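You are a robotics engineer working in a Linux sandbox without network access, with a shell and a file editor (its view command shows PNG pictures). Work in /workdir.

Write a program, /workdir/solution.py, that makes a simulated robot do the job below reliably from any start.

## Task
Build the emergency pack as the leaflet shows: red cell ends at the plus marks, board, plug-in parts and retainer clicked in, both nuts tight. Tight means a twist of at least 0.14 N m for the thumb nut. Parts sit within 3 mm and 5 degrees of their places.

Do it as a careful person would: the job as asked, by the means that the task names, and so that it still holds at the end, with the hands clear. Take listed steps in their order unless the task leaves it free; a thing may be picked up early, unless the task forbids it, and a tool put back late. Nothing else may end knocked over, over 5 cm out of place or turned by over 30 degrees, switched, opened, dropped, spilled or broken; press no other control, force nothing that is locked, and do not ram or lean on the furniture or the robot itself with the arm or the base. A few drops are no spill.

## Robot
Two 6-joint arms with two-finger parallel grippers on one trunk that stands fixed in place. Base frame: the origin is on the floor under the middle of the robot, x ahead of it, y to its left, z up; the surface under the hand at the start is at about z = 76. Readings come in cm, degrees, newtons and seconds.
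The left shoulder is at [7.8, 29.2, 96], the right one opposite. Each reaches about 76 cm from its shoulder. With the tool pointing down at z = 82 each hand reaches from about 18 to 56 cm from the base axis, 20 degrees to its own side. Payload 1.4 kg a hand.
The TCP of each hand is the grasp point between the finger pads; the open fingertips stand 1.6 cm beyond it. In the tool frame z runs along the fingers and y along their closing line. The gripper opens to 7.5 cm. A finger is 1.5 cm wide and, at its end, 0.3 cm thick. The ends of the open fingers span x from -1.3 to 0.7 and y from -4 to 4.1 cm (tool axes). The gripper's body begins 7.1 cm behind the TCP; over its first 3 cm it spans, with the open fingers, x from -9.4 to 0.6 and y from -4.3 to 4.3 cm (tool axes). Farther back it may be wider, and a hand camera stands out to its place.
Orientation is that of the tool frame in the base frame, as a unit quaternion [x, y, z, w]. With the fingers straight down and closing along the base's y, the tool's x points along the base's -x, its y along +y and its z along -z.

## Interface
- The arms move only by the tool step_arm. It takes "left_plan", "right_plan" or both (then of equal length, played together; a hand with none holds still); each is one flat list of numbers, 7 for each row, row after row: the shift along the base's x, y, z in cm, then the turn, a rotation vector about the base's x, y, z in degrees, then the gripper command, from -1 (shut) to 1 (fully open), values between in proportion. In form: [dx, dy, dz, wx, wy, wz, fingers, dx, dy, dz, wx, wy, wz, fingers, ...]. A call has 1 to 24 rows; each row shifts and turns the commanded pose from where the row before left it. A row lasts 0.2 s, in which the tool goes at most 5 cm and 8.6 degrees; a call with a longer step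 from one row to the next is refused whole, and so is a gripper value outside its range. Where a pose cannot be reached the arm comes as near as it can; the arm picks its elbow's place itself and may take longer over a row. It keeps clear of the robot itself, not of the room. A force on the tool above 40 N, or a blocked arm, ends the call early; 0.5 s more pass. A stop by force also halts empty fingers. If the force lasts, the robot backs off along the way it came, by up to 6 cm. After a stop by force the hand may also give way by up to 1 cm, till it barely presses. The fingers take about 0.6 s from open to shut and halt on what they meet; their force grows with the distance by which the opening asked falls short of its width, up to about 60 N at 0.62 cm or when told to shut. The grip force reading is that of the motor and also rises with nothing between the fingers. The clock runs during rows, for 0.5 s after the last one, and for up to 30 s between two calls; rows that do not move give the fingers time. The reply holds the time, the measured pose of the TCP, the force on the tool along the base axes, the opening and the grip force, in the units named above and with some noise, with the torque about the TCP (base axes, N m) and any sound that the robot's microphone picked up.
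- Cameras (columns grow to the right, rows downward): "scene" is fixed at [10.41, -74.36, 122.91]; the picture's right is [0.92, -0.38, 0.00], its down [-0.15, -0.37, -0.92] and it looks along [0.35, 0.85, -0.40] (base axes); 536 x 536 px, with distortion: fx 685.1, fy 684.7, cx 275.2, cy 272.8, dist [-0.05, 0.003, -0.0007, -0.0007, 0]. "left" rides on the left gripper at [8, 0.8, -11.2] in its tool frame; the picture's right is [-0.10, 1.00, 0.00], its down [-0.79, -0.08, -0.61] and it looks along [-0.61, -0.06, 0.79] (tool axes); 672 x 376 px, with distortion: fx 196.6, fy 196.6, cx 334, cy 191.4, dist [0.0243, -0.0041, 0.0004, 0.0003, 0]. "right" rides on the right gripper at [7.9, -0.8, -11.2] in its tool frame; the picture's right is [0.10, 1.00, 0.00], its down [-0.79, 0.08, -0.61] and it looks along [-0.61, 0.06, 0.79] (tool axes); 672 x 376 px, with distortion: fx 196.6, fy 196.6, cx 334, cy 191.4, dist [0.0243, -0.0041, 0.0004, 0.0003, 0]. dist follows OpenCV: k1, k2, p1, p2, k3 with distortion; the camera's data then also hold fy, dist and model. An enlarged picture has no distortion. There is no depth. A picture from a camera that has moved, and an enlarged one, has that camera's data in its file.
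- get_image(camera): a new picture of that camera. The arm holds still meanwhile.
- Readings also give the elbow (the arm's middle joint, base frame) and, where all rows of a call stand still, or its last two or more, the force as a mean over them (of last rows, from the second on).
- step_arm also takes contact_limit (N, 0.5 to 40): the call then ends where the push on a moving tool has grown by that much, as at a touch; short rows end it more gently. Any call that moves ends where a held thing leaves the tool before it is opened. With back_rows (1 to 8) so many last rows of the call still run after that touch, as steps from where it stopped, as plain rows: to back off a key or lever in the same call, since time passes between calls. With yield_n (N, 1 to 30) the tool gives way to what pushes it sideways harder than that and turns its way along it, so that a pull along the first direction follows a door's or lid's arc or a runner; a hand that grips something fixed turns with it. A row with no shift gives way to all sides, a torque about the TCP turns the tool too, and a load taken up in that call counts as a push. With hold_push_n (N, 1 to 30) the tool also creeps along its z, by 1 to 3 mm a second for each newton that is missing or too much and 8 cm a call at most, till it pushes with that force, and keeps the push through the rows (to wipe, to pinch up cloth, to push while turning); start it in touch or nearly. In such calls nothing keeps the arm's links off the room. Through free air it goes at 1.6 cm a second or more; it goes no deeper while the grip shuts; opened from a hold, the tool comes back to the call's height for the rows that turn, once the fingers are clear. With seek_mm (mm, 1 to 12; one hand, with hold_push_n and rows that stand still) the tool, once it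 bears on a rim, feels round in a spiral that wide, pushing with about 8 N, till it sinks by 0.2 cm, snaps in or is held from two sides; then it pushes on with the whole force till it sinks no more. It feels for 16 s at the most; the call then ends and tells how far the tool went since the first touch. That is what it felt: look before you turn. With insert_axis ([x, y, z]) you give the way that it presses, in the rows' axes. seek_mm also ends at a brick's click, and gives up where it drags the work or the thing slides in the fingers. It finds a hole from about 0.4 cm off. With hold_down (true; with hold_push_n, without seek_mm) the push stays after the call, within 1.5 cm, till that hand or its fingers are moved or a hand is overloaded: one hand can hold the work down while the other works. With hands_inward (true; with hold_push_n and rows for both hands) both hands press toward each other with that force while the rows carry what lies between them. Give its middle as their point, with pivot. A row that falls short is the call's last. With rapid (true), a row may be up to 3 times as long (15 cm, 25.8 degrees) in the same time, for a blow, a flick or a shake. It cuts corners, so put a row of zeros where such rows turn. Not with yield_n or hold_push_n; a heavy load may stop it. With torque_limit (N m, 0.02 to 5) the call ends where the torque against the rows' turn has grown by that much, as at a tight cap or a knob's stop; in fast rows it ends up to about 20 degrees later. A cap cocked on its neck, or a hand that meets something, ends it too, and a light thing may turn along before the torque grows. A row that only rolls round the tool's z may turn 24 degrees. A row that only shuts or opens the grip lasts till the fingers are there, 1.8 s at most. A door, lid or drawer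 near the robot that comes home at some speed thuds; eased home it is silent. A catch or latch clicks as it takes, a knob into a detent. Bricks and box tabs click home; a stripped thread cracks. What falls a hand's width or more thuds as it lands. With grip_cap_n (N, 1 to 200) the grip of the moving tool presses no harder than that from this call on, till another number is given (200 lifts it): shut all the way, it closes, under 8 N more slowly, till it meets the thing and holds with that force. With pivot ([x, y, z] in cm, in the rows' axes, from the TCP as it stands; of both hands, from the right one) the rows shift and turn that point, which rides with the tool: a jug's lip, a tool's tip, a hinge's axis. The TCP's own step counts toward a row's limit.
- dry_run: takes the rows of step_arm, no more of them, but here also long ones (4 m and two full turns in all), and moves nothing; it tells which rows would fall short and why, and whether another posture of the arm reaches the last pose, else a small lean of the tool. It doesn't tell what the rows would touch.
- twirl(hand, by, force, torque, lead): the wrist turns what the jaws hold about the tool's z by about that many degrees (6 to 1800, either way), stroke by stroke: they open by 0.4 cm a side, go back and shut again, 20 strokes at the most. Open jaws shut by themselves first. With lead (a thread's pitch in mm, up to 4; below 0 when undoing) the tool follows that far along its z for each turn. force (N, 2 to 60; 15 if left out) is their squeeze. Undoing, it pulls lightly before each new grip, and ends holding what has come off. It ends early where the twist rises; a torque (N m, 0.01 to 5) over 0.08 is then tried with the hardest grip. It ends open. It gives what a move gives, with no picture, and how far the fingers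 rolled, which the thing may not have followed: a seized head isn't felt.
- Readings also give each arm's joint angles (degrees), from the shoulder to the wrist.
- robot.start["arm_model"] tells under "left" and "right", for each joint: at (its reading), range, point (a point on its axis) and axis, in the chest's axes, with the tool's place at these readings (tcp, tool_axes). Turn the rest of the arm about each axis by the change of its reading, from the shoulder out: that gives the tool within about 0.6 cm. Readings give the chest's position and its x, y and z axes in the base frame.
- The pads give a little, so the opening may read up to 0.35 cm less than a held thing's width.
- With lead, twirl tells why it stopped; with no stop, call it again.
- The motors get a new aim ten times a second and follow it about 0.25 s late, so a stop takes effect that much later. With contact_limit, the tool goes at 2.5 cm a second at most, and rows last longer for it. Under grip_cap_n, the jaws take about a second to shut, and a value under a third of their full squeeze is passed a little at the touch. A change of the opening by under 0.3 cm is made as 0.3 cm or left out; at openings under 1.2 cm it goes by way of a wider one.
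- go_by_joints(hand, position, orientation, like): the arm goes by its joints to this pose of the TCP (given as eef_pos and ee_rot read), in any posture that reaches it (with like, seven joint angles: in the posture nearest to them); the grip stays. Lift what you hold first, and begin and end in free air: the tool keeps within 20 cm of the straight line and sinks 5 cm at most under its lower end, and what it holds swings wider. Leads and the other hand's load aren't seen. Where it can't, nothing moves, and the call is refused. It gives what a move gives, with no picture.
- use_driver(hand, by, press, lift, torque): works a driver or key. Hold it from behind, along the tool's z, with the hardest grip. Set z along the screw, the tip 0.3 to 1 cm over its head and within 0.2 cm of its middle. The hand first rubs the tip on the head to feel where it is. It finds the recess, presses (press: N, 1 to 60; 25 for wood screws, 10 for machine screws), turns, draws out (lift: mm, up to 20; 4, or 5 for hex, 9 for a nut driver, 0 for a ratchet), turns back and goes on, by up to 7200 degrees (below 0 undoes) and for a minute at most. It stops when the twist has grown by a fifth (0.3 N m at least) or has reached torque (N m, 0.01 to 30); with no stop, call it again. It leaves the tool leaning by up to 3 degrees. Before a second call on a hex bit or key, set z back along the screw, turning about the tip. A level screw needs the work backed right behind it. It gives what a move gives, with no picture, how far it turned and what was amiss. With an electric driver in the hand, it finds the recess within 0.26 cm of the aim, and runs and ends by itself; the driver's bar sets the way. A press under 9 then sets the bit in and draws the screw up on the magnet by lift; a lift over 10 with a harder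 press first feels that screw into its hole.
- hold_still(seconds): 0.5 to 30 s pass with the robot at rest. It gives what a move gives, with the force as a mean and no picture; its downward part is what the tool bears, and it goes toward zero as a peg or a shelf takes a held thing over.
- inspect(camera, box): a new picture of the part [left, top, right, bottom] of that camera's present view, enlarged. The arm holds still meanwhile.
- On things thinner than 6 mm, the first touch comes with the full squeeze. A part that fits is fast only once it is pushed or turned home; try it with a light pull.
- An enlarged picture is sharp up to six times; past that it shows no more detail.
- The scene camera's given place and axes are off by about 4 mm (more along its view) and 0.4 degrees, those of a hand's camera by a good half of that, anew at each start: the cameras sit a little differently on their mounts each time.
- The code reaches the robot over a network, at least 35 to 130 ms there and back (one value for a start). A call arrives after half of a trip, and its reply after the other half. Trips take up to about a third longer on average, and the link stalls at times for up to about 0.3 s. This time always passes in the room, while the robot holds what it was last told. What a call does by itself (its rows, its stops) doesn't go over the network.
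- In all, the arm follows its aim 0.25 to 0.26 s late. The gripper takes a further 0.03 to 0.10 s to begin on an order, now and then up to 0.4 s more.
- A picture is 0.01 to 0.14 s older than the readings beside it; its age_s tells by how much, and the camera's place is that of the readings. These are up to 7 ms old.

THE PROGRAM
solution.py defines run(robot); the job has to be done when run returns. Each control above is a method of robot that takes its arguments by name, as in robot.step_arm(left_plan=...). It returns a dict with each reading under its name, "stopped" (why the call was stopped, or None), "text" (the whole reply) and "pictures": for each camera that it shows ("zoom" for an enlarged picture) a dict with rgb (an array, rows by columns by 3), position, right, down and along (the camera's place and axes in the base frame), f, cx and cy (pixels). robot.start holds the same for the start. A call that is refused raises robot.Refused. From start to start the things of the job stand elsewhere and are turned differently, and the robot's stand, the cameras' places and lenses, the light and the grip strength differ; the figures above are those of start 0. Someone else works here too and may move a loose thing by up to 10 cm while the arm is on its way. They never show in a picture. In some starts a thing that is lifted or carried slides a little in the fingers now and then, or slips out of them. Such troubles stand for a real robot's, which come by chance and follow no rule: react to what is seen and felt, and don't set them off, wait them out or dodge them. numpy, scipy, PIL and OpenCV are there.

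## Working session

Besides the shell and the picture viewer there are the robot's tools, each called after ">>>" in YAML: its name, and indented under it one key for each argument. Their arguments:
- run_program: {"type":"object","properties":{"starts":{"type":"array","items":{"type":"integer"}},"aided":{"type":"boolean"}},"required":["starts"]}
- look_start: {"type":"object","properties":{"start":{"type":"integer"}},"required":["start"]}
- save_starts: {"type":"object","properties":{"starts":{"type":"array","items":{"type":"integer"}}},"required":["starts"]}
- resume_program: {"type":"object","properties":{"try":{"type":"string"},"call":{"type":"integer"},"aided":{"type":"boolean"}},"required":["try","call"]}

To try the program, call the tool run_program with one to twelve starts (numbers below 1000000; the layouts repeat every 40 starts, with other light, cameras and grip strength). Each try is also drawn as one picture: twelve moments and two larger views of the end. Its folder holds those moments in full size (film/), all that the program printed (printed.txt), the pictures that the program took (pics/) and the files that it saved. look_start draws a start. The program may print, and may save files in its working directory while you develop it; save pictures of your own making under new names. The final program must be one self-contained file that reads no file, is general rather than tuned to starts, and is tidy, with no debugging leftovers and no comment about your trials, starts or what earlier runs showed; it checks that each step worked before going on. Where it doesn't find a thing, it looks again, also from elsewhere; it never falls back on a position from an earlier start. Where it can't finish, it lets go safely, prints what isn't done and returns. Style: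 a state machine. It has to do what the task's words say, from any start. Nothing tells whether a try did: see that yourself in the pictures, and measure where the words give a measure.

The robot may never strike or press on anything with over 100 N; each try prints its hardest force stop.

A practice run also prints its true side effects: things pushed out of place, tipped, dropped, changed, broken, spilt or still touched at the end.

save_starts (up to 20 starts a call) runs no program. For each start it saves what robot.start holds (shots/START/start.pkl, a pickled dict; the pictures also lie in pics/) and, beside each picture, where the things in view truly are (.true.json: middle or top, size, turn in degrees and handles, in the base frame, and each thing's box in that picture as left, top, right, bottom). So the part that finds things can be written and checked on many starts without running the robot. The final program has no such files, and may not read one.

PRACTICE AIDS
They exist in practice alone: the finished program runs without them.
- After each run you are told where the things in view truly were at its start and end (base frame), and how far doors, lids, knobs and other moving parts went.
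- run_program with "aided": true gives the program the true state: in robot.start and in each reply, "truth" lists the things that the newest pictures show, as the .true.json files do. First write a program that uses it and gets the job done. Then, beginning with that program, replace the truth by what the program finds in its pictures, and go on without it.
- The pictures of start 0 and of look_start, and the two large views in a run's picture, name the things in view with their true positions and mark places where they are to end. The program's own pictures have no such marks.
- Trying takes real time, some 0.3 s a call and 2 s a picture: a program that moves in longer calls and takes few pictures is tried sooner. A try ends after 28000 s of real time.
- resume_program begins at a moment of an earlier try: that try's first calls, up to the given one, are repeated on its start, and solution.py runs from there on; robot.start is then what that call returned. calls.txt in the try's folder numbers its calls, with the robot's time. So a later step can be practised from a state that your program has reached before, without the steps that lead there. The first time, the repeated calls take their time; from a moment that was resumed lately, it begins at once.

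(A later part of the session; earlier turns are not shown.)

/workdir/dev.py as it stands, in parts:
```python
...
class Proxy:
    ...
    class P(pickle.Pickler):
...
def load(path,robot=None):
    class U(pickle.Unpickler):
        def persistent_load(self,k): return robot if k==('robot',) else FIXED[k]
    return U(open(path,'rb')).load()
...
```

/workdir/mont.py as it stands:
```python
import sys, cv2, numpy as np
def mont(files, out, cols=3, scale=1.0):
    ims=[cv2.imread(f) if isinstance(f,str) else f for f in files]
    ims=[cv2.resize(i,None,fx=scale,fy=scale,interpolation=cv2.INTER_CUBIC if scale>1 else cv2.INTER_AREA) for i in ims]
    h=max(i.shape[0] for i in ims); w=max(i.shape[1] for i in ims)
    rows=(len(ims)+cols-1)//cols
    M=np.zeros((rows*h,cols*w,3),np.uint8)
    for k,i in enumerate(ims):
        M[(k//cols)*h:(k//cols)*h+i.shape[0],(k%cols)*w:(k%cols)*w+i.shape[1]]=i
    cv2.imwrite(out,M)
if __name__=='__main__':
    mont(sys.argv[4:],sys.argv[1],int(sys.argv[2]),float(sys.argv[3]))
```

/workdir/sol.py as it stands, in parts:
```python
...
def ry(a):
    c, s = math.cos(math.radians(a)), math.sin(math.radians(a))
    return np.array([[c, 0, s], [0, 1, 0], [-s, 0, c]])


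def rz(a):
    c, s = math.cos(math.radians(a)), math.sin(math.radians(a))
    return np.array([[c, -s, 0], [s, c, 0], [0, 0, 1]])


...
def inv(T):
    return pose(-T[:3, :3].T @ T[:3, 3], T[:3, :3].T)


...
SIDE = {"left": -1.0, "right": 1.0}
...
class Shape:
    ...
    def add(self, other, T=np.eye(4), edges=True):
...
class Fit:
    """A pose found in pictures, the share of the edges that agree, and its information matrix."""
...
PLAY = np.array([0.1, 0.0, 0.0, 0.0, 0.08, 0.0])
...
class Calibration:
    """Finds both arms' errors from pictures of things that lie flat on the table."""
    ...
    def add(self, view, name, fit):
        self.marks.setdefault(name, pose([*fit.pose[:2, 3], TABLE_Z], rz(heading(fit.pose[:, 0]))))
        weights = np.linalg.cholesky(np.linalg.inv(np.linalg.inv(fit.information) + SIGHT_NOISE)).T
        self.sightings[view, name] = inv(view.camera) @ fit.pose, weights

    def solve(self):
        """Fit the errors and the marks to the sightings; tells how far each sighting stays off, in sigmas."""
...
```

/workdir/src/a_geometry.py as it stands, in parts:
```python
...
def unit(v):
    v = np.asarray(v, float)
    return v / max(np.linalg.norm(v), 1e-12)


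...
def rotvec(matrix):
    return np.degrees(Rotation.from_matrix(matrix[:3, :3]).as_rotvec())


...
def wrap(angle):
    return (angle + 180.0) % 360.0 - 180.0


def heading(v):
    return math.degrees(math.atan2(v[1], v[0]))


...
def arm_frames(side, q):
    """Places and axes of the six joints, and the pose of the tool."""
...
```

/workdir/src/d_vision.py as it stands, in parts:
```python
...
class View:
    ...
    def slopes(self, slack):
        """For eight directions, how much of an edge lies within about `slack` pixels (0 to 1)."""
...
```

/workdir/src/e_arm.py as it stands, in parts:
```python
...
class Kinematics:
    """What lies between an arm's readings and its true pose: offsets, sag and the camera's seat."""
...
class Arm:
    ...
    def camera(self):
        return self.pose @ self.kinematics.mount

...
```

>>> run_program:
  starts: [0,7,16]
  aided: true

```text
start 0: the program ran to its end; ended at 224 s after 168 calls; force stops 0; side effects: none; picture: runs/013_start0/film.png
truly, at the start (base frame, cm): pack case middle [39.2, 5.8, 78.5], turned -90.0 degrees; battery cell middle [28.8, -13.8, 77.0], turned -136.0 degrees; battery cell middle [32.8, -20.2, 77.3], turned 76.0 degrees; battery cell middle [47.4, -28.1, 76.7], turned -54.0 degrees; pack cover middle [23.3, 9.3, 77.3], turned 94.0 degrees; control board middle [51.4, -9.4, 77.0], turned 81.0 degrees; fuse carrier middle [46.2, 42.2, 77.1], turned -42.0 degrees; current selector middle [24.9, 32.3, 76.6], turned 60.0 degrees; test button middle [51.8, 4.7, 76.5], turned -12.0 degrees; lamp terminal middle [30.6, 19.8, 76.5], turned -35.0 degrees; mains terminal middle [29.5, 31.7, 76.5], turned -156.0 degrees; cell retainer middle [38.3, 32.8, 77.5], turned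 163.0 degrees; thumb nut middle [31.4, -0.1, 76.6], turned -91.0 degrees; thumb nut middle [22.3, -11.1, 76.6], turned -122.0 degrees; cell rest middle [29.9, -22.1, 76.8], turned -81.0 degrees; kitting block middle [43.8, 35.4, 76.6], turned -117.0 degrees
truly, at the end (base frame, cm): pack case middle [39.2, 5.8, 78.5], turned -90.0 degrees; battery cell middle [28.8, -13.8, 77.0], turned -136.0 degrees; battery cell middle [32.8, -20.2, 77.3], turned 76.0 degrees; battery cell middle [47.4, -28.1, 76.7], turned -54.0 degrees; pack cover middle [23.3, 9.3, 77.3], turned 94.0 degrees; control board middle [51.4, -9.4, 77.0], turned 81.0 degrees; fuse carrier middle [46.2, 42.2, 77.1], turned -42.0 degrees; current selector middle [24.9, 32.3, 76.6], turned 60.0 degrees; test button middle [51.8, 4.7, 76.5], turned -12.0 degrees; lamp terminal middle [30.6, 19.8, 76.5], turned -35.0 degrees; mains terminal middle [29.5, 31.7, 76.5], turned -156.0 degrees; cell retainer middle [38.3, 32.8, 77.5], turned 163.0 degrees; thumb nut middle [31.4, -0.1, 76.6], turned -91.0 degrees; thumb nut middle [22.3, -11.1, 76.6], turned -122.0 degrees; kitting block middle [43.8, 35.4, 76.6], turned -117.0 degrees; cell rest middle [29.9, -22.1, 76.8], turned -81.0 degrees
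  r = _umath_linalg.det(a, signature=signature)
rm/_rotation.pyx", line 1159, in scipy.spatial.transform._rotation.Rotation.from_matrix
    u, s, vh = gufunc(a, signature=signature)
               ~~~~~~^^^^^^^^^^^^^^^^^^^^^^^^
    raise LinAlgError("SVD did not converge")
numpy.linalg.LinAlgError: SVD did not converge

start 7: the program ran to its end; ended at 591 s after 406 calls; force stops 0; side effects: none; picture: runs/013_start7/film.png
truly, at the start (base frame, cm): pack case middle [59.3, 1.4, 78.5], turned 106.0 degrees; battery cell middle [53.7, -17.3, 77.1], turned 176.0 degrees; battery cell middle [56.3, -27.1, 77.0], turned -114.0 degrees; battery cell middle [65.6, -37.8, 76.7], turned 86.0 degrees; pack cover middle [41.9, -0.6, 77.3], turned -92.0 degrees; control board middle [65.0, -19.3, 77.0], turned -14.0 degrees; fuse carrier middle [48.7, 14.8, 76.5], turned -67.0 degrees; current selector middle [40.5, 19.7, 76.6], turned -71.0 degrees; test button middle [65.4, 40.2, 76.7], turned -11.0 degrees; lamp terminal middle [52.2, 41.8, 77.1], turned 3.0 degrees; mains terminal middle [55.4, 32.2, 77.1], turned 10.0 degrees; cell retainer middle [50.7, 37.0, 77.5], turned -150.0 degrees; thumb nut middle [36.8, -19.9, 76.6], turned -163.0 degrees; thumb nut middle [46.4, -35.7, 76.6], turned -33.0 degrees; kitting block middle [55.6, 33.4, 76.6], turned -101.0 degrees; cell rest middle [51.0, -25.0, 76.8], turned -90.0 degrees
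truly, at the end (base frame, cm): pack case middle [59.3, 1.4, 78.5], turned 106.0 degrees; battery cell middle [53.7, -17.3, 77.1], turned 176.0 degrees; battery cell middle [56.3, -27.1, 77.0], turned -114.0 degrees; battery cell middle [65.6, -37.8, 76.7], turned 86.0 degrees; pack cover middle [41.9, -0.6, 77.3], turned -92.0 degrees; control board middle [65.0, -19.3, 77.0], turned -14.0 degrees; fuse carrier middle [48.7, 14.8, 76.5], turned -67.0 degrees; current selector middle [40.5, 19.7, 76.6], turned -71.0 degrees; test button middle [65.4, 40.2, 76.7], turned -11.0 degrees; lamp terminal middle [52.2, 41.8, 77.1], turned 3.0 degrees; mains terminal middle [55.4, 32.2, 77.1], turned 10.0 degrees; cell retainer middle [50.7, 37.0, 77.5], turned -150.0 degrees; thumb nut middle [36.8, -19.9, 76.6], turned -163.0 degrees; thumb nut middle [46.4, -35.7, 76.6], turned -33.0 degrees; cell rest middle [51.0, -25.0, 76.8], turned -90.0 degrees; kitting block middle [55.6, 33.4, 76.6], turned -101.0 degrees

start 16: the program ran to its end; ended at 732 s after 499 calls; force stops 0; side effects: none; picture: runs/013_start16/film.png
truly, at the start (base frame, cm): pack case middle [35.0, -3.0, 78.5], turned -90.0 degrees; battery cell middle [29.0, -22.5, 76.7], turned 169.0 degrees; battery cell middle [30.4, -34.5, 77.5], turned -101.0 degrees; battery cell middle [26.5, -42.0, 77.1], turned 152.0 degrees; pack cover middle [22.7, -2.1, 77.3], turned -90.0 degrees; control board middle [43.0, -30.8, 77.0], turned -68.0 degrees; fuse carrier middle [19.4, 22.4, 76.5], turned 157.0 degrees; current selector middle [42.9, 4.2, 76.6], turned -47.0 degrees; test button middle [40.7, 9.8, 76.5], turned -124.0 degrees; lamp terminal middle [40.4, 31.6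, 77.1], turned -8.0 degrees; mains terminal middle [28.7, -4.9, 76.5], turned -43.0 degrees; cell retainer middle [34.9, 17.6, 77.5], turned -120.0 degrees; thumb nut middle [34.3, -23.2, 76.6], turned 98.0 degrees; cell rest middle [30.4, -34.5, 76.8], turned -101.0 degrees; kitting block middle [34.8, 26.7, 76.6], turned -74.0 degrees; leaflet middle [63.0, -4.0, 89.3], turned -100.0 degrees
truly, at the end (base frame, cm): pack case middle [35.0, -3.0, 78.5], turned -90.0 degrees; battery cell middle [29.0, -22.5, 76.7], turned 169.0 degrees; battery cell middle [30.4, -34.5, 77.5], turned -101.0 degrees; battery cell middle [26.5, -42.0, 77.1], turned 152.0 degrees; pack cover middle [22.7, -2.1, 77.3], turned -90.0 degrees; control board middle [43.0, -30.8, 77.0], turned -68.0 degrees; fuse carrier middle [19.4, 22.4, 76.5], turned 157.0 degrees; current selector middle [42.9, 4.2, 76.6], turned -47.0 degrees; test button middle [40.7, 9.8, 76.5], turned -124.0 degrees; lamp terminal middle [40.4, 31.6, 77.1], turned -8.0 degrees; mains terminal middle [28.7, -4.9, 76.5], turned -43.0 degrees; cell retainer middle [34.9, 17.6, 77.5], turned -120.0 degrees; thumb nut middle [34.3, -23.2, 76.6], turned 98.0 degrees; thumb nut middle [17.8, -44.6, 76.6], turned 12.0 degrees; cell rest middle [30.4, -34.5, 76.8], turned -101.0 degrees; kitting block middle [34.8, 26.7, 76.6], turned -74.0 degrees
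```

```bash
cd /workdir; cut -c1-190 runs/013_start7/log.txt; grep -v '^    view\|^  cal' runs/013_start0/log.txt | cut -c1-170 | head -50
```

```text
[0] t=0 cpu=1 SURVEY 
  cal 1 left [-3. 12. 91. 86. 91. -4.] {'cover': 0.8}
  cal 2 left [-3. 12. 91. 86. 91. -4.] {}
  cal 3 left [-3. 12. 91. 86. 91. -4.] {}
  cal 4 left [ 30.  11.  91.  73.  87. -30.] {}
  cal 5 left [ 30.  11.  91.  73.  87. -30.] {}
  cal 6 left [ 30.  11.  91.  73.  87. -30.] {}
  cal 7 left [27. 25. 75. 65. 91.  2.] {'cover': 0.5}
  cal 8 left [27. 25. 75. 65. 91.  2.] {'cover': 1.1}
  cal 9 left [27. 25. 75. 65. 91.  2.] {}
  cal 10 left [-6. 20. 82. 62. 91.  4.] {'case': 0.8}
  cal 11 left [-6. 20. 82. 62. 91.  4.] {'case': 2.2}
  cal 12 left [-6. 20. 82. 62. 91.  4.] {}
  cal 13 left [-34.  20.  84.  80.  89.  16.] {}
  cal 14 left [-34.  20.  84.  80.  89.  16.] {}
  cal 15 left [-34.  20.  84.  80.  89.  16.] {}
  cal 16 right [-4. 12. 92. 87. 91. -4.] {'cover': 1.4}
  cal 17 right [-4. 12. 92. 87. 91. -4.] {}
  cal 18 right [-4. 12. 92. 87. 91. -4.] {}
  cal 19 right [ 31.  11.  91.  73.  88. -29.] {}
  cal 20 right [ 31.  11.  91.  73.  88. -29.] {}
  cal 21 right [ 31.  11.  91.  73.  88. -29.] {}
  cal 22 right [26. 25. 75. 64. 90.  1.] {'cover': 0.8, 'case': 1.4}
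  cal 23 right [26. 25. 75. 64. 90.  1.] {}
  cal 24 right [26. 25. 75. 64. 90.  1.] {'cover': 1.4}
  cal 25 right [-6. 20. 81. 63. 91.  4.] {'case': 2.0}
  cal 26 right [-6. 20. 81. 63. 91.  4.] {}
  cal 27 right [-6. 20. 81. 63. 91.  4.] {'case': 4.2}
  cal 28 right [-35.  21.  83.  80.  89.  15.] {}
  cal 29 right [-35.  21.  83.  80.  89.  15.] {}
  cal 30 right [-35.  21.  83.  80.  89.  15.] {}
[59] t=47 cpu=9 CALIBRATE 
  cal 31 right [ 45.  11. 111.  37.  88. -95.] {'cover': 0.9}
  cal 32 right [  7.  49.  48.  67.  47. -68.] {'case': 3.0}
  cal 33 right [  7.  14. 107.  48.  55.  76.] {'cover': 0.8, 'case': 2.8}
  cal 34 right [ 47.  54.  47.  57. 130.  57.] {'case': 5.0}
  cal 35 right [ 46.  13. 133. -11. 110.  37.] {'cover': 3.8, 'case': 3.6}
  cal 36 right [ 56.  48.  67.  68. 105. -85.] {'cover': 1.8}
  cal 37 left [ 44.  12. 109.  39.  88. -97.] {'cover': 0.6}
  cal 38 left [ 47.  12. 134. -10. 110.  38.] {'cover': 3.5, 'case': 3.2}
  cal 39 left [ 8. 46. 69. 46. 58. 90.] {'case': 1.5}
  cal 40 left [ 58.  48.  66.  68. 134.  92.] {'cover': 1.3, 'case': 3.0}
  cal 41 left [26. 53. 52. 50. 97. 66.] {'case': 2.4}
  cal 42 left [11. 49. 65. 70. 54. 50.] {'cover': 3.5}
  misses [ 1.  1.  1.  2.  2.  2.  2.  2.  2.  2.  2.  2.  2.  3.  3.  3.  3.  3.  4.  4.  4.  4.  4.  4.  4.  4.  4.  5.  5. 10.]
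   left [ 0.08  0.09 -0.07 -1.34  0.06  1.84  0.    0.05 -0.03  0.71 -0.    0.   -0.    0.07 -0.01 -0.24 -0.05  0.08]
   right [-0.52 -0.68  0.51 -1.47  0.23  1.7   0.    0.09 -0.01  0.56  0.05  0.    0.    0.07  0.01 -0.29  0.02 -0.01]
   cover -92.2 err [ 0.52 -0.25  0.  ] (true yaw -92.0 tilt 0)
   case 105.7 err [ 0.27 -0.37 -0.03] (true yaw 106.0 tilt 0)
   leaflet -96.0 err [0.95 0.04 0.  ] (true yaw -96.0 tilt 0)
[120] t=139 cpu=26 LOCATE 
  examine [ 55.62 -27.12  77.3 ] ['board']
    view 43 boar -0.33 s0.09 a-0.76 d0 | boar -0.33 s0.08 a-0.75 d156 | boar -0.34 s0.09 a-0.76 d179 | boar -0.35 s0.09 a-0.80 d24
  examine [ 54.38 -16.62  76.6 ] ['board']
    view 44 boar -0.20 s0.22 a-0.61 d0 | boar -0.23 s0.23 a-0.69 d177 | boar -0.28 s0.11 a-0.66 d162 | boar -0.29 s0.07 a-0.65 d25
  examine [ 62.38 -19.62  76.6 ] ['board']
    view 45 boar 0.46 s0.79 a0.13 d0 | boar 0.10 s0.45 a-0.25 d180 | boar -0.10 s0.23 a-0.42 d20 | boar -0.12 s0.18 a-0.41 d21
    view 46 boar 0.48 s0.86 a0.14 d0
    view 47 boar 0.42 s0.84 a-0.33 d0
  examine [ 66.88 -38.12  76.6 ] ['board']
    view 48 boar -0.35 s0.07 a-0.76 d0 | boar -0.35 s0.08 a-0.77 d18 | boar -0.37 s0.08 a-0.82 d65 | boar -0.40 s0.05 a-0.85 d160
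  examine [18.74 22.26 76.  ] ['rest']
    view 49 rest 0.61 s0.22 a1.00 d0 | rest 0.60 s0.20 a1.00 d180 | rest 0.58 s0.16 a1.00 d47 | rest 0.57 s0.14 a1.00 d139
    view 50 rest 0.59 s0.16 a1.00 d0 | rest 0.59 s0.17 a1.00 d180 | rest 0.55 s0.05 a1.00 d47 | rest 0.55 s0.05 a1.00 d139
    view 51 rest 0.58 s0.09 a1.00 d0 | rest 0.58 s0.09 a1.00 d180 | rest 0.55 s0.07 a1.00 d47 | rest 0.54 s0.07 a1.00 d139
    view 52 rest 0.57 s0.09 a1.00 d0 | rest 0.57 s0.09 a1.00 d180 | rest 0.54 s0.07 a1.00 d47 | rest 0.54 s0.07 a1.00 d139
  found rest [18.93 21.51 76.85] up [0. 0. 1.] yaw x/y -90 0 err [-32.07  46.51   0.05] (true yaw -90.0 tilt 0)
  examine [ 55.62 -27.38  77.3 ] ['cell 1']
    view 53 cell 0.80 s0.82 a0.78 d0 | cell 0.50 s0.59 a0.40 d175 | cell 0.30 s0.28 a0.31 d24 | cell 0.23 s0.26 a0.21 d24
    view 54 cell 0.74 s0.82 a0.55 d0
  found cell 1 [ 56.58 -27.61  76.43] up [ 0.   -0.15  0.99] yaw x/y -117 -27 err [ 0.28 -0.51 -0.57] (true yaw -114.0 tilt 23)
  examine [ 54.38 -16.62  76.6 ] ['cell 2']
    view 55 cell 0.89 s0.86 a0.92 d0 | cell 0.45 s0.59 a0.30 d177 | cell 0.29 s0.26 a0.31 d21 | cell 0.22 s0.24 a0.20 d32
    view 56 cell 0.86 s0.87 a0.75 d0
  found cell 2 [ 54.07 -17.24  76.69] up [0.   0.19 0.98] yaw x/y 175 -95 err [ 0.37  0.06 -0.41] (true yaw 176.0 tilt 10)
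  examine [ 66.88 -38.12  76.6 ] ['cell 3']
    view 57 cell 0.85 s0.82 a0.88 d0 | cell 0.36 s0.41 a0.31 d168 | cell 0.21 s0.20 a0.22 d22 | cell 0.15 s0.14 a0.16 d26
    view 58 cell 0.83 s0.75 a0.85 d0
  found cell 3 [ 65.79 -37.89  76.13] up [0.   0.03 1.  ] yaw x/y 87 177 err [ 0.19 -0.09 -0.57] (true yaw 86.0 tilt 0)
  examine [ 65.62 -19.62  76.6 ] ['nut 1', 'button', 'nut 2']
    view 59 butt 0.65 s0.38 a0.97 d0 | butt 0.64 s0.37 a0.98 d9 | butt 0.57 s0.28 a0.99 d179 | butt 0.55 s0.36 a0.82 d45
    view 60 butt 0.45 s0.30 a0.41 d0 | butt 0.41 s0.32 a0.27 d169 | butt 0.31 s0.21 a-0.33 d92 | butt 0.25 s0.26 a-0.49 d94
  examine [ 46.38 -35.88  77.3 ] ['nut 1', 'button', 'nut 2']
    view 61 nut 0.88 s0.91 a0.85 d0 | nut 0.45 s0.29 a0.64 d85 | nut 0.43 s0.28 a0.60 d89 | nut 0.41 s0.24 a0.60 d91
    view 62 nut 0.75 s0.66 a0.62 d0
  found nut 1 [ 46.65 -36.17  76.65] up [0. 0. 1.] yaw x/y -4 86 err [ 0.25 -0.47  0.05] (true yaw -33.0 tilt 0)
  examine [ 65.62 -19.62  76.6 ] ['nut 2', 'button']
    view 63 butt 0.44 s0.43 a0.45 d0 | nut 0.44 s0.34 a0.54 d93 | nut 0.43 s0.31 a0.54 d90 | butt 0.42 s0.45 a0.40 d175
    view 64 butt 0.39 s0.24 a0.44 d0 | butt 0.38 s0.25 a0.42 d177 | butt 0.32 s0.25 a0.18 d91 | nut 0.30 s0.25 a0.11 d90
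  examine [ 37.38 -20.38  76.6 ] ['nut 2', 'button']
    view 65 nut 0.73 s0.73 a0.73 d0 | nut 0.43 s0.23 a0.64 d75 | nut 0.42 s0.18 a0.66 d105 | nut 0.41 s0.22 a0.60 d103
    view 66 nut 0.62 s0.42 a0.60 d0
    view 67 nut 0.59 s0.42 a0.62 d0
    view 68 nut 0.58 s0.51 a0.62 d0
  found nut 2 [ 37.2  -20.18  76.56] up [-0.13 -0.1   0.99] yaw x/y 2 93 err [ 0.4  -0.28 -0.04] (true yaw -163.0 tilt 0)
  examine [55.25 32.76 76.  ] ['block']
    view 69 bloc 0.87 s0.74 a1.00 d0 | bloc 0.69 s0.38 a1.00 d180 | bloc 0.59 s0.18 a1.00 d110 | bloc 0.58 s0.16 a1.00 d19
    view 70 bloc 0.85 s0.67 a1.00 d0 | bloc 0.67 s0.30 a1.00 d180
  found block [56.02 33.31 76.38] up [-0. -0.  1.] yaw x/y -102 -12 err [ 0.42 -0.09 -0.22] (true yaw -101.0 tilt 0)
  examine [41.12 19.62 76.6 ] ['selector']
    view 71 sele 0.82 s0.69 a0.95 d0 | sele 0.81 s0.67 a0.94 d83 | sele 0.75 s0.66 a0.85 d70 | sele 0.66 s0.44 a0.89 d8
    view 72 sele 0.82 s0.81 a0.88 d0 | sele 0.69 s0.33 a0.80 d83 | sele 0.59 s0.23 a0.80 d87 | sele 0.48 s0.22 a0.20 d104
  found selector [41.04 19.35 76.6 ] up [-1.  0.  0.] yaw x/y 109 -161 err [ 0.54 -0.35  0.  ] (true yaw -71.0 tilt 90)
  examine [ 65.62 -19.62  76.6 ] ['button']
    view 73 butt 0.53 s0.46 a0.60 d0 | butt 0.48 s0.41 a0.55 d167 | butt 0.36 s0.35 a0.37 d92 | butt 0.31 s0.28 a0.35 d160
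    view 74 butt 0.48 s0.19 a0.80 d0 | butt 0.19 s0.31 a-0.27 d88 | butt 0.15 s0.24 a-0.82 d167
    view 75 butt 0.44 s0.35 a0.33 d0
  examine [65.38 39.38 77.3 ] ['button']
    view 76 butt 0.82 s0.74 a0.90 d0 | butt 0.61 s0.45 a0.76 d178 | butt 0.56 s0.43 a0.86 d89 | butt 0.56 s0.37 a0.91 d94
    view 77 butt 0.84 s0.83 a0.91 d0
  found button [65.76 40.11 76.65] up [ 0.99 -0.   -0.12] yaw x/y -2 -92 err [ 0.36 -0.09 -0.05] (true yaw -11.0 tilt 97)
  examine [56.38 31.88 76.6 ] ['mains']
    view 78 main 0.79 s0.85 a0.73 d0 | main 0.65 s0.69 a0.61 d87 | main 0.59 s0.29 a0.88 d120 | main 0.57 s0.21 a0.93 d126
    view 79 main 0.80 s0.78 a0.85 d0 | main 0.58 s0.47 a0.61 d88
  found mains [55.93 32.05 76.9 ] up [-1.    0.   -0.02] yaw x/y -4 -81 err [ 0.53 -0.15 -0.2 ] (true yaw 10.0 tilt 90)
  examine [49.12 14.62 76.6 ] ['fuse']
    view 80 fuse 0.88 s0.83 a0.93 d0 | fuse 0.54 s0.45 a0.63 d166 | fuse 0.52 s0.28 a0.77 d11 | fuse 0.49 s0.25 a0.72 d168
    view 81 fuse 0.80 s0.78 a0.64 d0
  found fuse [49.15 14.43 76.5 ] up [-1.  0.  0.] yaw x/y 113 -157 err [ 0.45 -0.37  0.  ] (true yaw -67.0 tilt 90)
  examine [50.88 36.62 76.6 ] ['retainer']
    view 82 reta 0.31 s0.40 a0.22 d0 | reta 0.24 s0.31 a0.17 d175 | reta 0.17 s0.25 a0.09 d173 | reta 0.16 s0.19 a0.13 d21
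  examine [ 16.88 -21.38  76.6 ] ['retainer']
    view 83 reta 0.26 s0.12 a0.40 d0 | reta 0.24 s0.14 a0.34 d87 | reta 0.24 s0.15 a0.32 d178 | reta 0.23 s0.12 a0.34 d177
  examine [ 69.62 -20.88  76.6 ] ['retainer']
    view 84 reta -0.03 s0.33 a-0.40 d0 | reta -0.05 s0.26 a-0.37 d90 | reta -0.09 s0.24 a-0.43 d93 | reta -0.12 s0.21 a-0.45 d89
  examine [ 61.62 -18.88  77.3 ] ['retainer']
    view 85 reta -0.02 s0.25 a-0.29 d0 | reta -0.04 s0.30 a-0.39 d179 | reta -0.06 s0.22 a-0.33 d159 | reta -0.08 s0.21 a-0.37 d21
  examine [ 29.12 -15.38  76.6 ] ['retainer']
    view 86 reta -0.29 s0.19 a-0.76 d0 | reta -0.31 s0.13 a-0.76 d61 | reta -0.34 s0.14 a-0.82 d111 | reta -0.35 s0.15 a-0.84 d93
  examine [ 15.88 -57.88  77.3 ] ['retainer']
    view 87 reta -0.01 s0.15 a-0.18 d0 | reta -0.05 s0.09 a-0.20 d20 | reta -0.06 s0.12 a-0.24 d37 | reta -0.12 s0.08 a-0.31 d61
  examine [16.62 25.12 77.3 ] ['lamp']
    view 88 lamp 0.42 s0.39 a0.44 d0 | lamp 0.38 s0.30 a0.46 d178 | lamp 0.38 s0.24 a0.52 d91 | lamp 0.31 s0.18 a0.45 d90
    view 89 lamp 0.11 s0.11 a-0.23 d0 | lamp 0.10 s0.11 a-0.40 d89 | lamp 0.04 s0.13 a-0.53 d158 | lamp 0.03 s0.19 a-0.60 d93
  examine [ 25.38 -28.88  77.3 ] ['lamp']
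    view 90 lamp -0.19 s0.09 a-0.47 d0 | lamp -0.20 s0.05 a-0.46 d87 | lamp -0.21 s0.06 a-0.48 d83 | lamp -0.21 s0.05 a-0.47 d89
  examine [ 17.12 -15.62  77.3 ] ['lamp']
    view 91 lamp 0.20 s0.11 a0.30 d0 | lamp 0.14 s0.10 a0.18 d93 | lamp 0.12 s0.13 a0.12 d93 | lamp 0.10 s0.16 a0.04 d106
  examine [53.38 41.62 76.6 ] ['lamp']
    view 92 lamp 0.66 s0.71 a0.60 d0 | lamp 0.49 s0.23 a0.75 d88 | lamp 0.46 s0.48 a0.44 d91 | lamp 0.46 s0.24 a0.68 d127
    view 93 lamp 0.65 s0.75 a0.52 d0 | lamp 0.41 s0.35 a0.36 d90 | lamp 0.37 s0.19 a0.32 d92 | lamp 0.32 s0.15 a0.14 d127
    view 94 lamp 0.52 s0.75 a-0.25 d0
    view 95 lamp 0.45 s0.76 a-0.31 d0
  examine [16.62 -9.38 77.3 ] ['lamp']
    view 96 lamp 0.46 s0.28 a0.63 d0 | lamp 0.44 s0.30 a0.58 d91 | lamp 0.41 s0.17 a0.64 d178 | lamp 0.39 s0.21 a0.58 d93
    view 97 lamp 0.05 s0.01 a-0.55 d0 | lamp 0.02 s0.03 a-0.63 d161 | lamp 0.01 s0.02 a-0.57 d174 | lamp 0.01 s0.02 a-0.62 d93
  examine [ 18.12 -55.88  76.6 ] ['lamp']
    view 98 lamp -0.35 s0.04 a-0.74 d0 | lamp -0.37 s0.04 a-0.78 d179 | lamp -0.37 s0.04 a-0.77 d177 | lamp -0.37 s0.04 a-0.78 d178
[403] t=583 cpu=69 FINISH 
END calls 406 t=590 cpu=70 real=551
[0] t=0 cpu=1 SURVEY 
[62] t=54 cpu=10 CALIBRATE 
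  misses [2. 2. 2. 2. 2. 2. 2. 2. 2. 2. 2. 2. 3. 3. 3. 3. 3. 3. 4. 4. 4. 4. 4. 5. 5. 5. 5.]
   left [ 1.12 -0.29  0.1  -2.4   1.21 -2.24  0.    0.04 -0.06  0.92  1.18  0.   -0.    0.04 -0.    0.05 -0.04 -0.  ]
   right [-0.13  0.85 -0.63 -1.03  0.09 -3.99  0.   -0.03 -0.04  0.49  0.76  0.    0.    0.04 -0.14  0.02  0.06  0.02]
   cover 93.5 err [ 0.85 -0.07  0.  ] (true yaw 94.0 tilt 0)
   case -89.9 err [ 0.65 -0.19 -0.03] (true yaw -90.0 tilt 0)
   leaflet -87.0 err [ 0.89 -0.14  0.  ] (true yaw -87.0 tilt 0)
[121] t=138 cpu=26 LOCATE 
  examine [ 50.38 -10.88  76.6 ] ['board']
  examine [ 29.12 -13.12  77.3 ] ['board']
  examine [ 47.12 -28.62  77.3 ] ['board']
  examine [ 34.12 -20.62  77.3 ] ['board']
  examine [54.38 -3.62 76.6 ] ['board']
  examine [ 30.24 -22.76  76.  ] ['rest']
Traceback (most recent call last):
  File "/workdir/dev.py", line 73, in run
    job.step()
    ~~~~~~~~^^
  File "/workdir/sol.py", line 1850, in step
    self.state = getattr(self, self.state.name.lower())()
                 ~~~~~~~~~~~~~~~~~~~~~~~~~~~~~~~~~~~~~~^^
  File "/workdir/sol.py", line 1878, in locate
    self.worker.search(thing, tops)
    ~~~~~~~~~~~~~~~~~~^^^^^^^^^^^^^
  File "/workdir/sol.py", line 1825, in search
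    self.examine(place, sorted(alike, key=lambda other: other is not thing))
    ~~~~~~~~~~~~^^^^^^^^^^^^^^^^^^^^^^^^^^^^^^^^^^^^^^^^^^^^^^^^^^^^^^^^^^^^
  File "/workdir/dev.py", line 57, in <lambda>
    f=getattr(cls,name); setattr(cls,name,lambda *a,**k: hook(f,*a,**k))
                                                         ~~~~^^^^^^^^^^
  File "<string>", line 30, in _
  File "/workdir/sol.py", line 1804, in examine
  File "/workdir/sol.py", line 1780, in view_of
    if self.travel(arm, tool):
       ~~~~~~~~~~~^^^^^^^^^^^
  File "/workdir/sol.py", line 1678, in travel
    self.park(self.other(arm))
    ~~~~~~~~~^^^^^^^^^^^^^^^^^
  File "/workdir/sol.py", line 1691, in park
    if np.linalg.norm(gap(arm.pose, goal)[0]) > 6 and not self.travel(arm, goal, alone=False):
                                                          ~~~~~~~~~~~^^^^^^^^^^^^^^^^^^^^^^^^
  File "/workdir/sol.py", line 1684, in travel
    if reply["stopped"] or np.linalg.norm(gap(arm.pose, goal)[0]) > 2:
                                          ~~~^^^^^^^^^^^^^^^^
  File "/workdir/sol.py", line 72, in gap
    return B[:3, 3] - A[:3, 3], rotvec(B[:3, :3] @ A[:3, :3].T)
                                ~~~~~~^^^^^^^^^^^^^^^^^^^^^^^^^
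  File "/workdir/sol.py", line 32, in rotvec
```

```bash
cd /workdir && tail -4 runs/013_start0/calls.txt | cut -c1-700; grep -v '^    view\|^  cal\|examine' runs/013_start16/log.txt | cut -c1-150; D=runs/013_start7/dbg; python3 mont.py tmp/m.png 4 0.6 $D/04[567]_*.jpg $D/05[3478]_*.jpg $D/06[25-7]_*.jpg $D/069*.jpg $D/082*.jpg $D/09[234]*.jpg
```

```text
165 214.1 s inspect
166 214.7 s dry_run
167 220.1 s step_arm
168 223.5 s step_arm
[0] t=0 cpu=1 SURVEY 
[62] t=52 cpu=9 CALIBRATE 
  misses [1. 1. 1. 1. 1. 2. 2. 2. 2. 2. 2. 2. 2. 2. 2. 2. 2. 3. 3. 3. 3. 3. 3. 4. 4. 4. 4. 5. 5. 9.]
   left [-1.57 -0.76  1.44  1.51  1.14 -0.05  0.    0.09  0.03  0.83  1.67  0.   -0.01  0.03  0.1   0.05 -0.09  0.11]
   right [ 2.26 -1.15  1.16 -2.41  1.    1.85  0.    0.11 -0.14  1.    1.71 -0.    0.    0.03  0.    0.   -0.01 -0.11]
   cover -87.9 err [-0.28  0.59  0.  ] (true yaw -90.0 tilt 0)
   case -88.0 err [-0.32  1.01 -0.03] (true yaw -90.0 tilt 0)
   leaflet -97.5 err [-0.18  2.49  0.  ] (true yaw -100.0 tilt 0)
[127] t=148 cpu=26 LOCATE 
  found rest [35.08 21.05 76.62] up [-0.01  0.01  1.  ] yaw x/y -161 -71 err [ 4.68 55.55 -0.18] (true yaw -101.0 tilt 0)
  found cell 1 [ 31.3  -33.49  77.13] up [-0.  0.  1.] yaw x/y -100 -10 err [ 0.9   1.01 -0.37] (true yaw -101.0 tilt 3)
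  found cell 2 [ 27.37 -41.25  76.59] up [ 0.   -0.16  0.99] yaw x/y 152 -118 err [ 0.87  0.75 -0.51] (true yaw 152.0 tilt 14)
  found cell 3 [ 29.37 -21.27  76.27] up [-0.    0.02  1.  ] yaw x/y 171 -99 err [ 0.37  1.23 -0.43] (true yaw 169.0 tilt 0)
  found nut 1 [ 18.81 -44.05  76.51] up [-0.07 -0.    1.  ] yaw x/y -2 88 err [ 1.01  0.55 -0.09] (true yaw 12.0 tilt 0)
  found nut 2 [ 34.74 -22.49  76.13] up [-0.03  0.    1.  ] yaw x/y -2 88 err [ 0.44  0.71 -0.47] (true yaw 98.0 tilt 0)
  found block [32.   31.4  76.31] up [-0.02 -0.02  1.  ] yaw x/y -71 19 err [-2.8   4.7  -0.29] (true yaw -74.0 tilt 0)
  found selector [42.58  5.46 76.11] up [-1.    0.01  0.03] yaw x/y 144 -135 err [-0.32  1.26 -0.49] (true yaw -47.0 tilt 90)
  found fuse [18.01 22.84 76.5 ] up [-1.  0.  0.] yaw x/y -21 69 err [-1.39  0.44  0.  ] (true yaw 157.0 tilt 90)
  found lamp [24.07 11.76 76.49] up [-1.   -0.08  0.03] yaw x/y -156 2 err [-16.33 -19.84  -0.61] (true yaw -8.0 tilt 90)
[496] t=723 cpu=84 FINISH 
END calls 499 t=732 cpu=84 real=692
```

View /workdir/tmp/m.png

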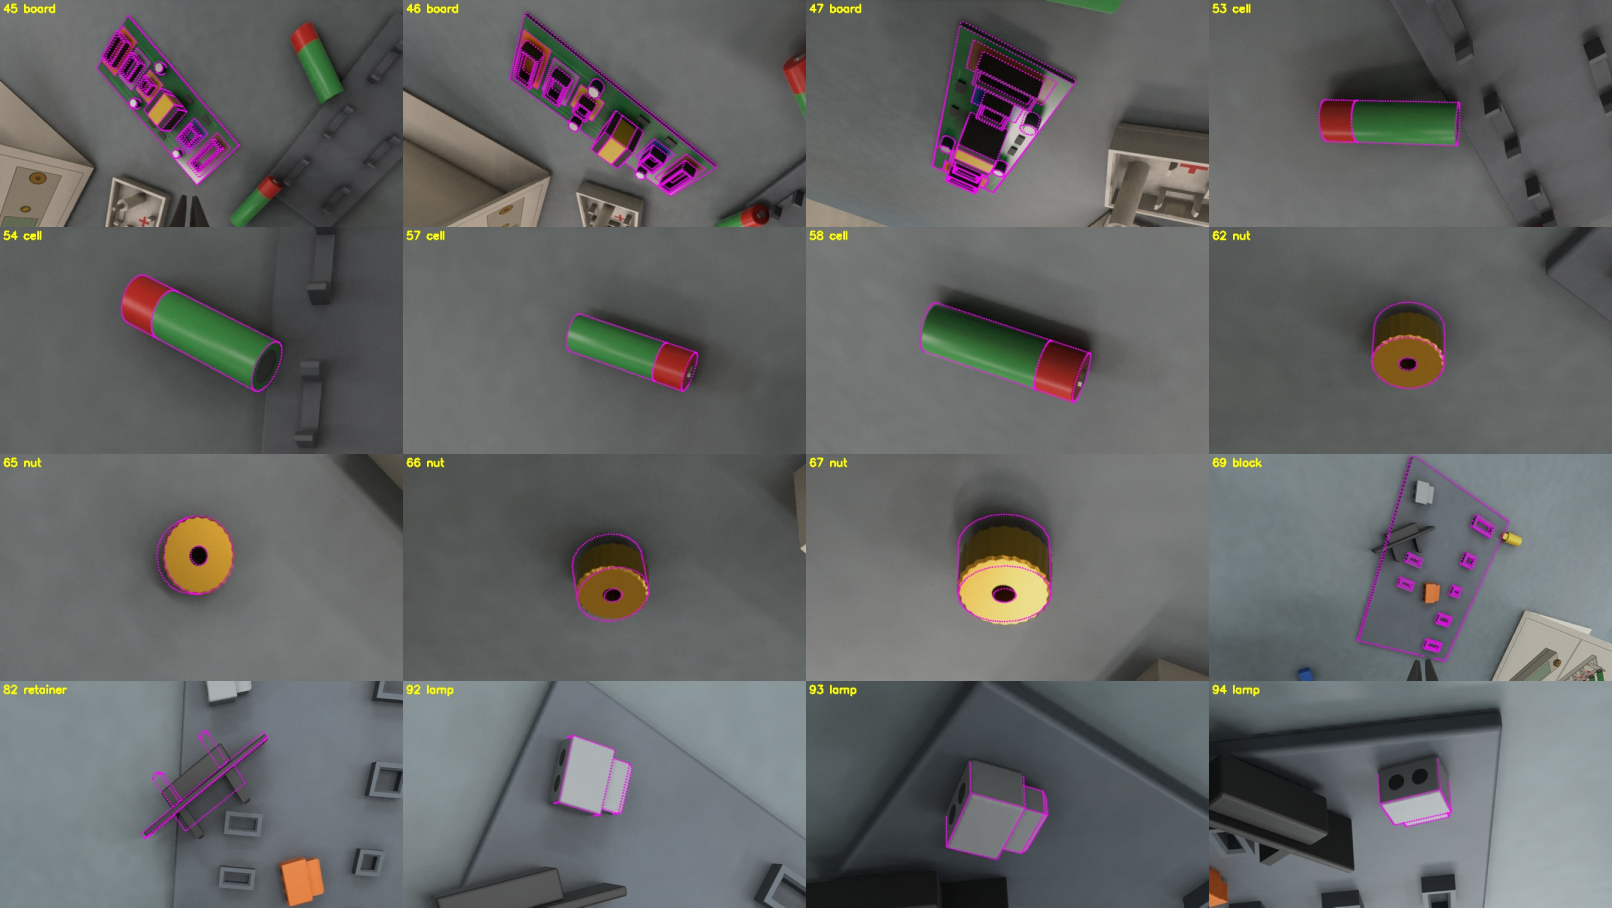

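```bash
cd /workdir && cat > tmp/c1.py <<'E'
from dev import *
D=pickle.load(open('tmp/kin.pkl','rb')); rng=np.random.default_rng(0)
class V: pass
for st in (0,3,12,16):
  for n in (8,48):
    K={s:Kinematics(s) for s in SIDE}; C=Calibration(K)
    for s in SIDE:
        d=D[st,s]; K[s].seat=d['M']; play=np.zeros(6); prev=None; R=[]
        for r in d['rec']:
            if prev is not None: play=np.clip(play+r['q']-prev,-PLAY,PLAY)
            prev=r['q']
            if r['support']>.67: R.append((r,play))
        for k in rng.permutation(len(R))[:n]:
            r,play=R[k]; v=V(); v.posture=(s,r['q'],play); v.camera=C.camera(v.posture); C.add(v,'case',Fit(v.camera@r['C'],1,r['H']))
    C.solve(); m=C.solve(); T=C.marks['case']; sd=np.sqrt(np.diag(C.covariance))
    print(st,n,'miss',np.median(list(m.values())).round(1),'err',T[:2,3]-d['T0'][:2,3],round(wrap(heading(T[:,0])-heading(d['T0'][:,0])),1),'sd',sd[36:],sd[:6],K['left'].errors[:6],K['right'].errors[:6])
for st in (0,7,16):
    job=load(glob.glob(f'runs/013_start{st}/st/*LOCATE.pkl')[0])[0]; C=job.worker.calibration; sd=np.sqrt(np.diag(C.covariance)); print(st,sd[36:],sd[:12])
E
./py tmp/c1.py
```

```text
0 8 miss 1.8 err [ 0.83 -0.35] 0.1 sd [0.15 0.11 0.22] [0.21 0.41 0.51 0.25 0.1  0.21] [ 1.35 -0.16 -0.65 -2.4   1.45 -2.05] [-0.21  0.1  -0.8  -1.31  0.28 -4.09]
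0 48 miss 2.0 err [ 0.85 -0.31] -0.1 sd [0.06 0.04 0.08] [0.08 0.19 0.27 0.11 0.04 0.12] [ 1.17 -0.06 -0.32 -2.29  1.33 -2.19] [-0.29  0.3  -0.71 -1.19  0.16 -3.93]
3 8 miss 2.4 err [-0.79 -0.06] -0.2 sd [0.13 0.1  0.2 ] [0.18 0.43 0.51 0.27 0.1  0.22] [ 0.71  0.43 -0.58  1.26  1.86 -0.38] [ 0.23  1.09 -1.36  2.79  1.45 -4.68]
3 48 miss 2.6 err [-0.83 -0.15] -0.4 sd [0.06 0.04 0.08] [0.08 0.19 0.26 0.1  0.04 0.13] [ 0.86  0.64 -0.78  1.45  1.89 -0.29] [ 0.19  1.06 -0.61  2.35  1.54 -4.41]
12 8 miss 2.0 err [-0.22 -0.27] -0.5 sd [0.13 0.09 0.18] [0.14 0.41 0.58 0.25 0.08 0.23] [ 0.88  0.86 -1.06  0.93  2.55  3.83] [-1.4   0.25  0.54  1.47 -1.11  2.32]
12 48 miss 2.4 err [-0.38 -0.27] -0.8 sd [0.06 0.04 0.08] [0.07 0.19 0.27 0.08 0.04 0.14] [ 0.95  0.31 -0.95  0.66  2.49  3.53] [-1.37  0.35 -0.46  2.13 -1.29  2.61]
16 8 miss 1.7 err [-0.04  0.7 ] 1.6 sd [0.12 0.1  0.18] [0.15 0.44 0.51 0.22 0.12 0.2 ] [-1.05  0.46  0.12  2.01  1.73 -0.15] [ 1.8  -0.89  0.71 -2.44  1.33  1.86]
16 48 miss 2.3 err [-0.13  0.47] 1.3 sd [0.06 0.05 0.1 ] [0.07 0.27 0.36 0.13 0.06 0.14] [-0.9   0.62 -0.57  2.22  1.54 -0.27] [ 1.71 -1.75  1.11 -2.7   1.34  2.09]
0 [0.05 0.04 0.09 0.06 0.04 0.09] [0.09 0.25 0.21 0.15 0.06 0.15 0.   0.02 0.07 0.14 0.26 0.  ]
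7 [0.07 0.04 0.1  0.08 0.05 0.11] [0.08 0.2  0.27 0.14 0.05 0.16 0.   0.02 0.07 0.12 0.23 0.  ]
16 [0.04 0.04 0.08 0.06 0.04 0.09] [0.08 0.27 0.26 0.15 0.06 0.15 0.   0.02 0.07 0.15 0.24 0.  ]
```

```bash
cd /workdir && cat > tmp/c2.py <<'E'
from dev import *
D=pickle.load(open('tmp/kin.pkl','rb'))
def fit(st,extra,fix=False):
    rows=[]; 
    K={s:Kinematics(s) for s in SIDE}; C=Calibration(K)
    class V: pass
    for s in SIDE:
        d=D[st,s]; K[s].seat=d['M']; play=np.zeros(6); prev=None
        for r in d['rec']:
            if prev is not None: play=np.clip(play+r['q']-prev,-PLAY,PLAY)
            prev=r['q']
            if r['support']>.67:
                v=V(); v.posture=(s,r['q'],play); v.camera=C.camera(v.posture); C.add(v,'case',Fit(v.camera@r['C'],1,r['H']))
    C.solve(); m=C.solve()
    names=['bx','by','bz','tx','ty','sh','up','fx','fz','wr','scale']; ne=len(names)
    sig=np.concatenate([Kinematics.SPREAD]*2+[[1e-2,1e-2,.3] if fix else [50]*3]+[[1.0 if n in extra else 1e-4 for n in names]]*2); H=np.diag(sig**-2.); 
    T=C.marks['case']; off=inv(d['T0'])@T
    x0=np.concatenate([K[s].errors-Kinematics.USUAL for s in SIDE]+[[off[0,3],off[1,3],heading(off[:,0])],np.zeros(2*ne)]); g=-x0/sig**2; A=[];b=[]
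    for (v,n),(seen,W) in C.sightings.items():
        if m[v,n]>6: continue
        s,q,play=v.posture; cam=C.camera(v.posture); P=cam@seen; R=P[:3,:3]; o=inv(T)@P; e=np.append(o[:3,3],rotvec(o)); pts,ax,tool=arm_frames(s,q)
        sh=lambda w:np.append(R.T@w,[0,0,0]); tu=lambda a:np.append(R.T@np.radians(np.cross(a,P[:3,3]-pts[0])),R.T@a); R3=rz(SIDE[s]*q[0])@ry(q[1]+q[2])
        E=np.array([sh(X),sh(Y),sh(Z),tu(X),tu(Y),sh(unit(pts[1]-pts[0])),sh(unit(pts[2]-pts[1])),sh(R3[:,0]),sh(R3[:,2]),sh(unit(pts[4]-pts[3])),sh((P[:3,3]-cam[:3,3])/100)]).T
        J=np.hstack([C.slopes(v.posture,n,P),E*(s=='left'),E*(s=='right')]); A.append(W@J); b.append(W@e)
    A=np.vstack(A); b=np.concatenate(b); H+=A.T@A; g-=A.T@b; dx=np.linalg.solve(H,g); x=x0+dx; sd=np.sqrt(np.diag(np.linalg.inv(H)))
    print(st,'fix' if fix else 'free',round(((A@dx+b)**2).sum()+((x/sig)**2).sum()),len(b),'mark',x[36:39],*[f'{n} {x[39+i]:.2f},{x[39+ne+i]:.2f}±{sd[39+i]:.2f}' for i,n in enumerate(names) if n in extra])
for st in (0,3,12,16):
    fit(st,()); fit(st,(),True); fit(st,('bx','by','bz'),True); fit(st,('bx','by','bz','tx','ty'),True); fit(st,('bx','by','bz','tx','ty','sh','up','fx','fz','wr','scale'),True)
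E
./py tmp/c2.py
```

```text
0 free 514 534 mark [ 0.29  0.85 -0.04]
0 fix 1000 534 mark [0.01 0.05 0.3 ]
0 fix 487 534 mark [0.   0.   0.07] bx -0.90,-0.81±0.12 by 0.09,0.34±0.16 bz 0.09,0.33±0.10
0 fix 453 534 mark [-0.    0.    0.09] bx -0.96,-0.84±0.13 by 0.04,0.35±0.16 bz -0.05,0.21±0.11 tx 0.24,-0.19±0.12 ty -0.29,-0.23±0.18
0 fix 416 534 mark [-0.    0.    0.11] bx -1.04,-0.80±0.18 by 0.06,0.39±0.19 bz -0.13,0.21±0.16 tx -0.04,0.16±0.14 ty -0.69,-0.50±0.20 sh 0.53,0.39±0.16 up -0.21,-0.17±0.12 fx 0.64,0.20±0.48 fz 0.06,-0.10±0.17 wr -0.15,0.10±0.13 scale -0.45,-0.52±0.42
3 free 792 540 mark [ 0.09 -0.83 -0.39]
3 fix 1319 540 mark [ 0.   -0.06 -0.34]
3 fix 725 540 mark [-0.    0.   -0.06] bx 0.68,0.96±0.12 by -0.18,0.10±0.15 bz -0.01,0.66±0.10
3 fix 463 540 mark [-0.    0.   -0.06] bx 0.51,0.71±0.13 by -0.19,0.14±0.15 bz -0.23,0.27±0.10 tx 0.11,-0.35±0.12 ty -0.87,-1.07±0.17
3 fix 454 540 mark [-0.    0.   -0.06] bx 0.46,0.78±0.17 by -0.17,0.23±0.18 bz -0.47,0.10±0.16 tx -0.04,-0.21±0.13 ty -1.07,-1.17±0.19 sh 0.36,0.25±0.18 up -0.06,-0.10±0.12 fx 0.00,-0.10±0.49 fz -0.12,-0.23±0.17 wr -0.14,-0.07±0.12 scale -0.21,-0.45±0.42
12 free 758 528 mark [ 0.28 -0.39 -0.83]
12 fix 929 528 mark [ 0.01 -0.03 -0.64]
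12 fix 660 528 mark [-0.    0.   -0.05] bx 0.09,0.93±0.12 by 0.05,-0.72±0.18 bz 0.02,0.25±0.10
12 fix 503 528 mark [-0.    0.   -0.05] bx 0.02,0.85±0.12 by -0.04,-0.60±0.19 bz -0.14,-0.14±0.10 tx 0.33,-0.81±0.12 ty -0.32,-0.35±0.17
12 fix 471 528 mark [-0.    0.   -0.05] bx -0.08,0.77±0.19 by 0.05,-0.67±0.21 bz -0.24,-0.46±0.15 tx 0.11,-0.16±0.14 ty -0.61,-0.89±0.19 sh 0.43,0.49±0.17 up -0.11,-0.08±0.12 fx 0.11,0.36±0.48 fz -0.01,-0.05±0.16 wr -0.07,-0.05±0.13 scale -0.13,-0.56±0.42
16 free 526 438 mark [-0.46 -0.15  1.3 ]
16 fix 601 438 mark [-0.01 -0.    0.76]
16 fix 484 438 mark [0.   0.   0.07] bx 0.82,-0.46±0.17 by 0.39,0.01±0.15 bz 0.22,0.47±0.16
16 fix 394 438 mark [0.   0.   0.09] bx 0.71,-0.57±0.17 by 0.36,0.06±0.16 bz -0.04,0.29±0.16 tx 0.30,-0.38±0.22 ty -0.78,-0.33±0.22
16 fix 364 438 mark [0.   0.   0.09] bx 0.59,-0.63±0.21 by 0.52,-0.03±0.20 bz -0.31,0.58±0.23 tx 0.01,-0.44±0.24 ty -0.99,-0.29±0.24 sh 0.75,0.24±0.22 up -0.10,0.03±0.12 fx -0.11,0.72±0.50 fz -0.19,0.09±0.19 wr -0.22,0.33±0.17 scale 0.10,0.33±0.44
```

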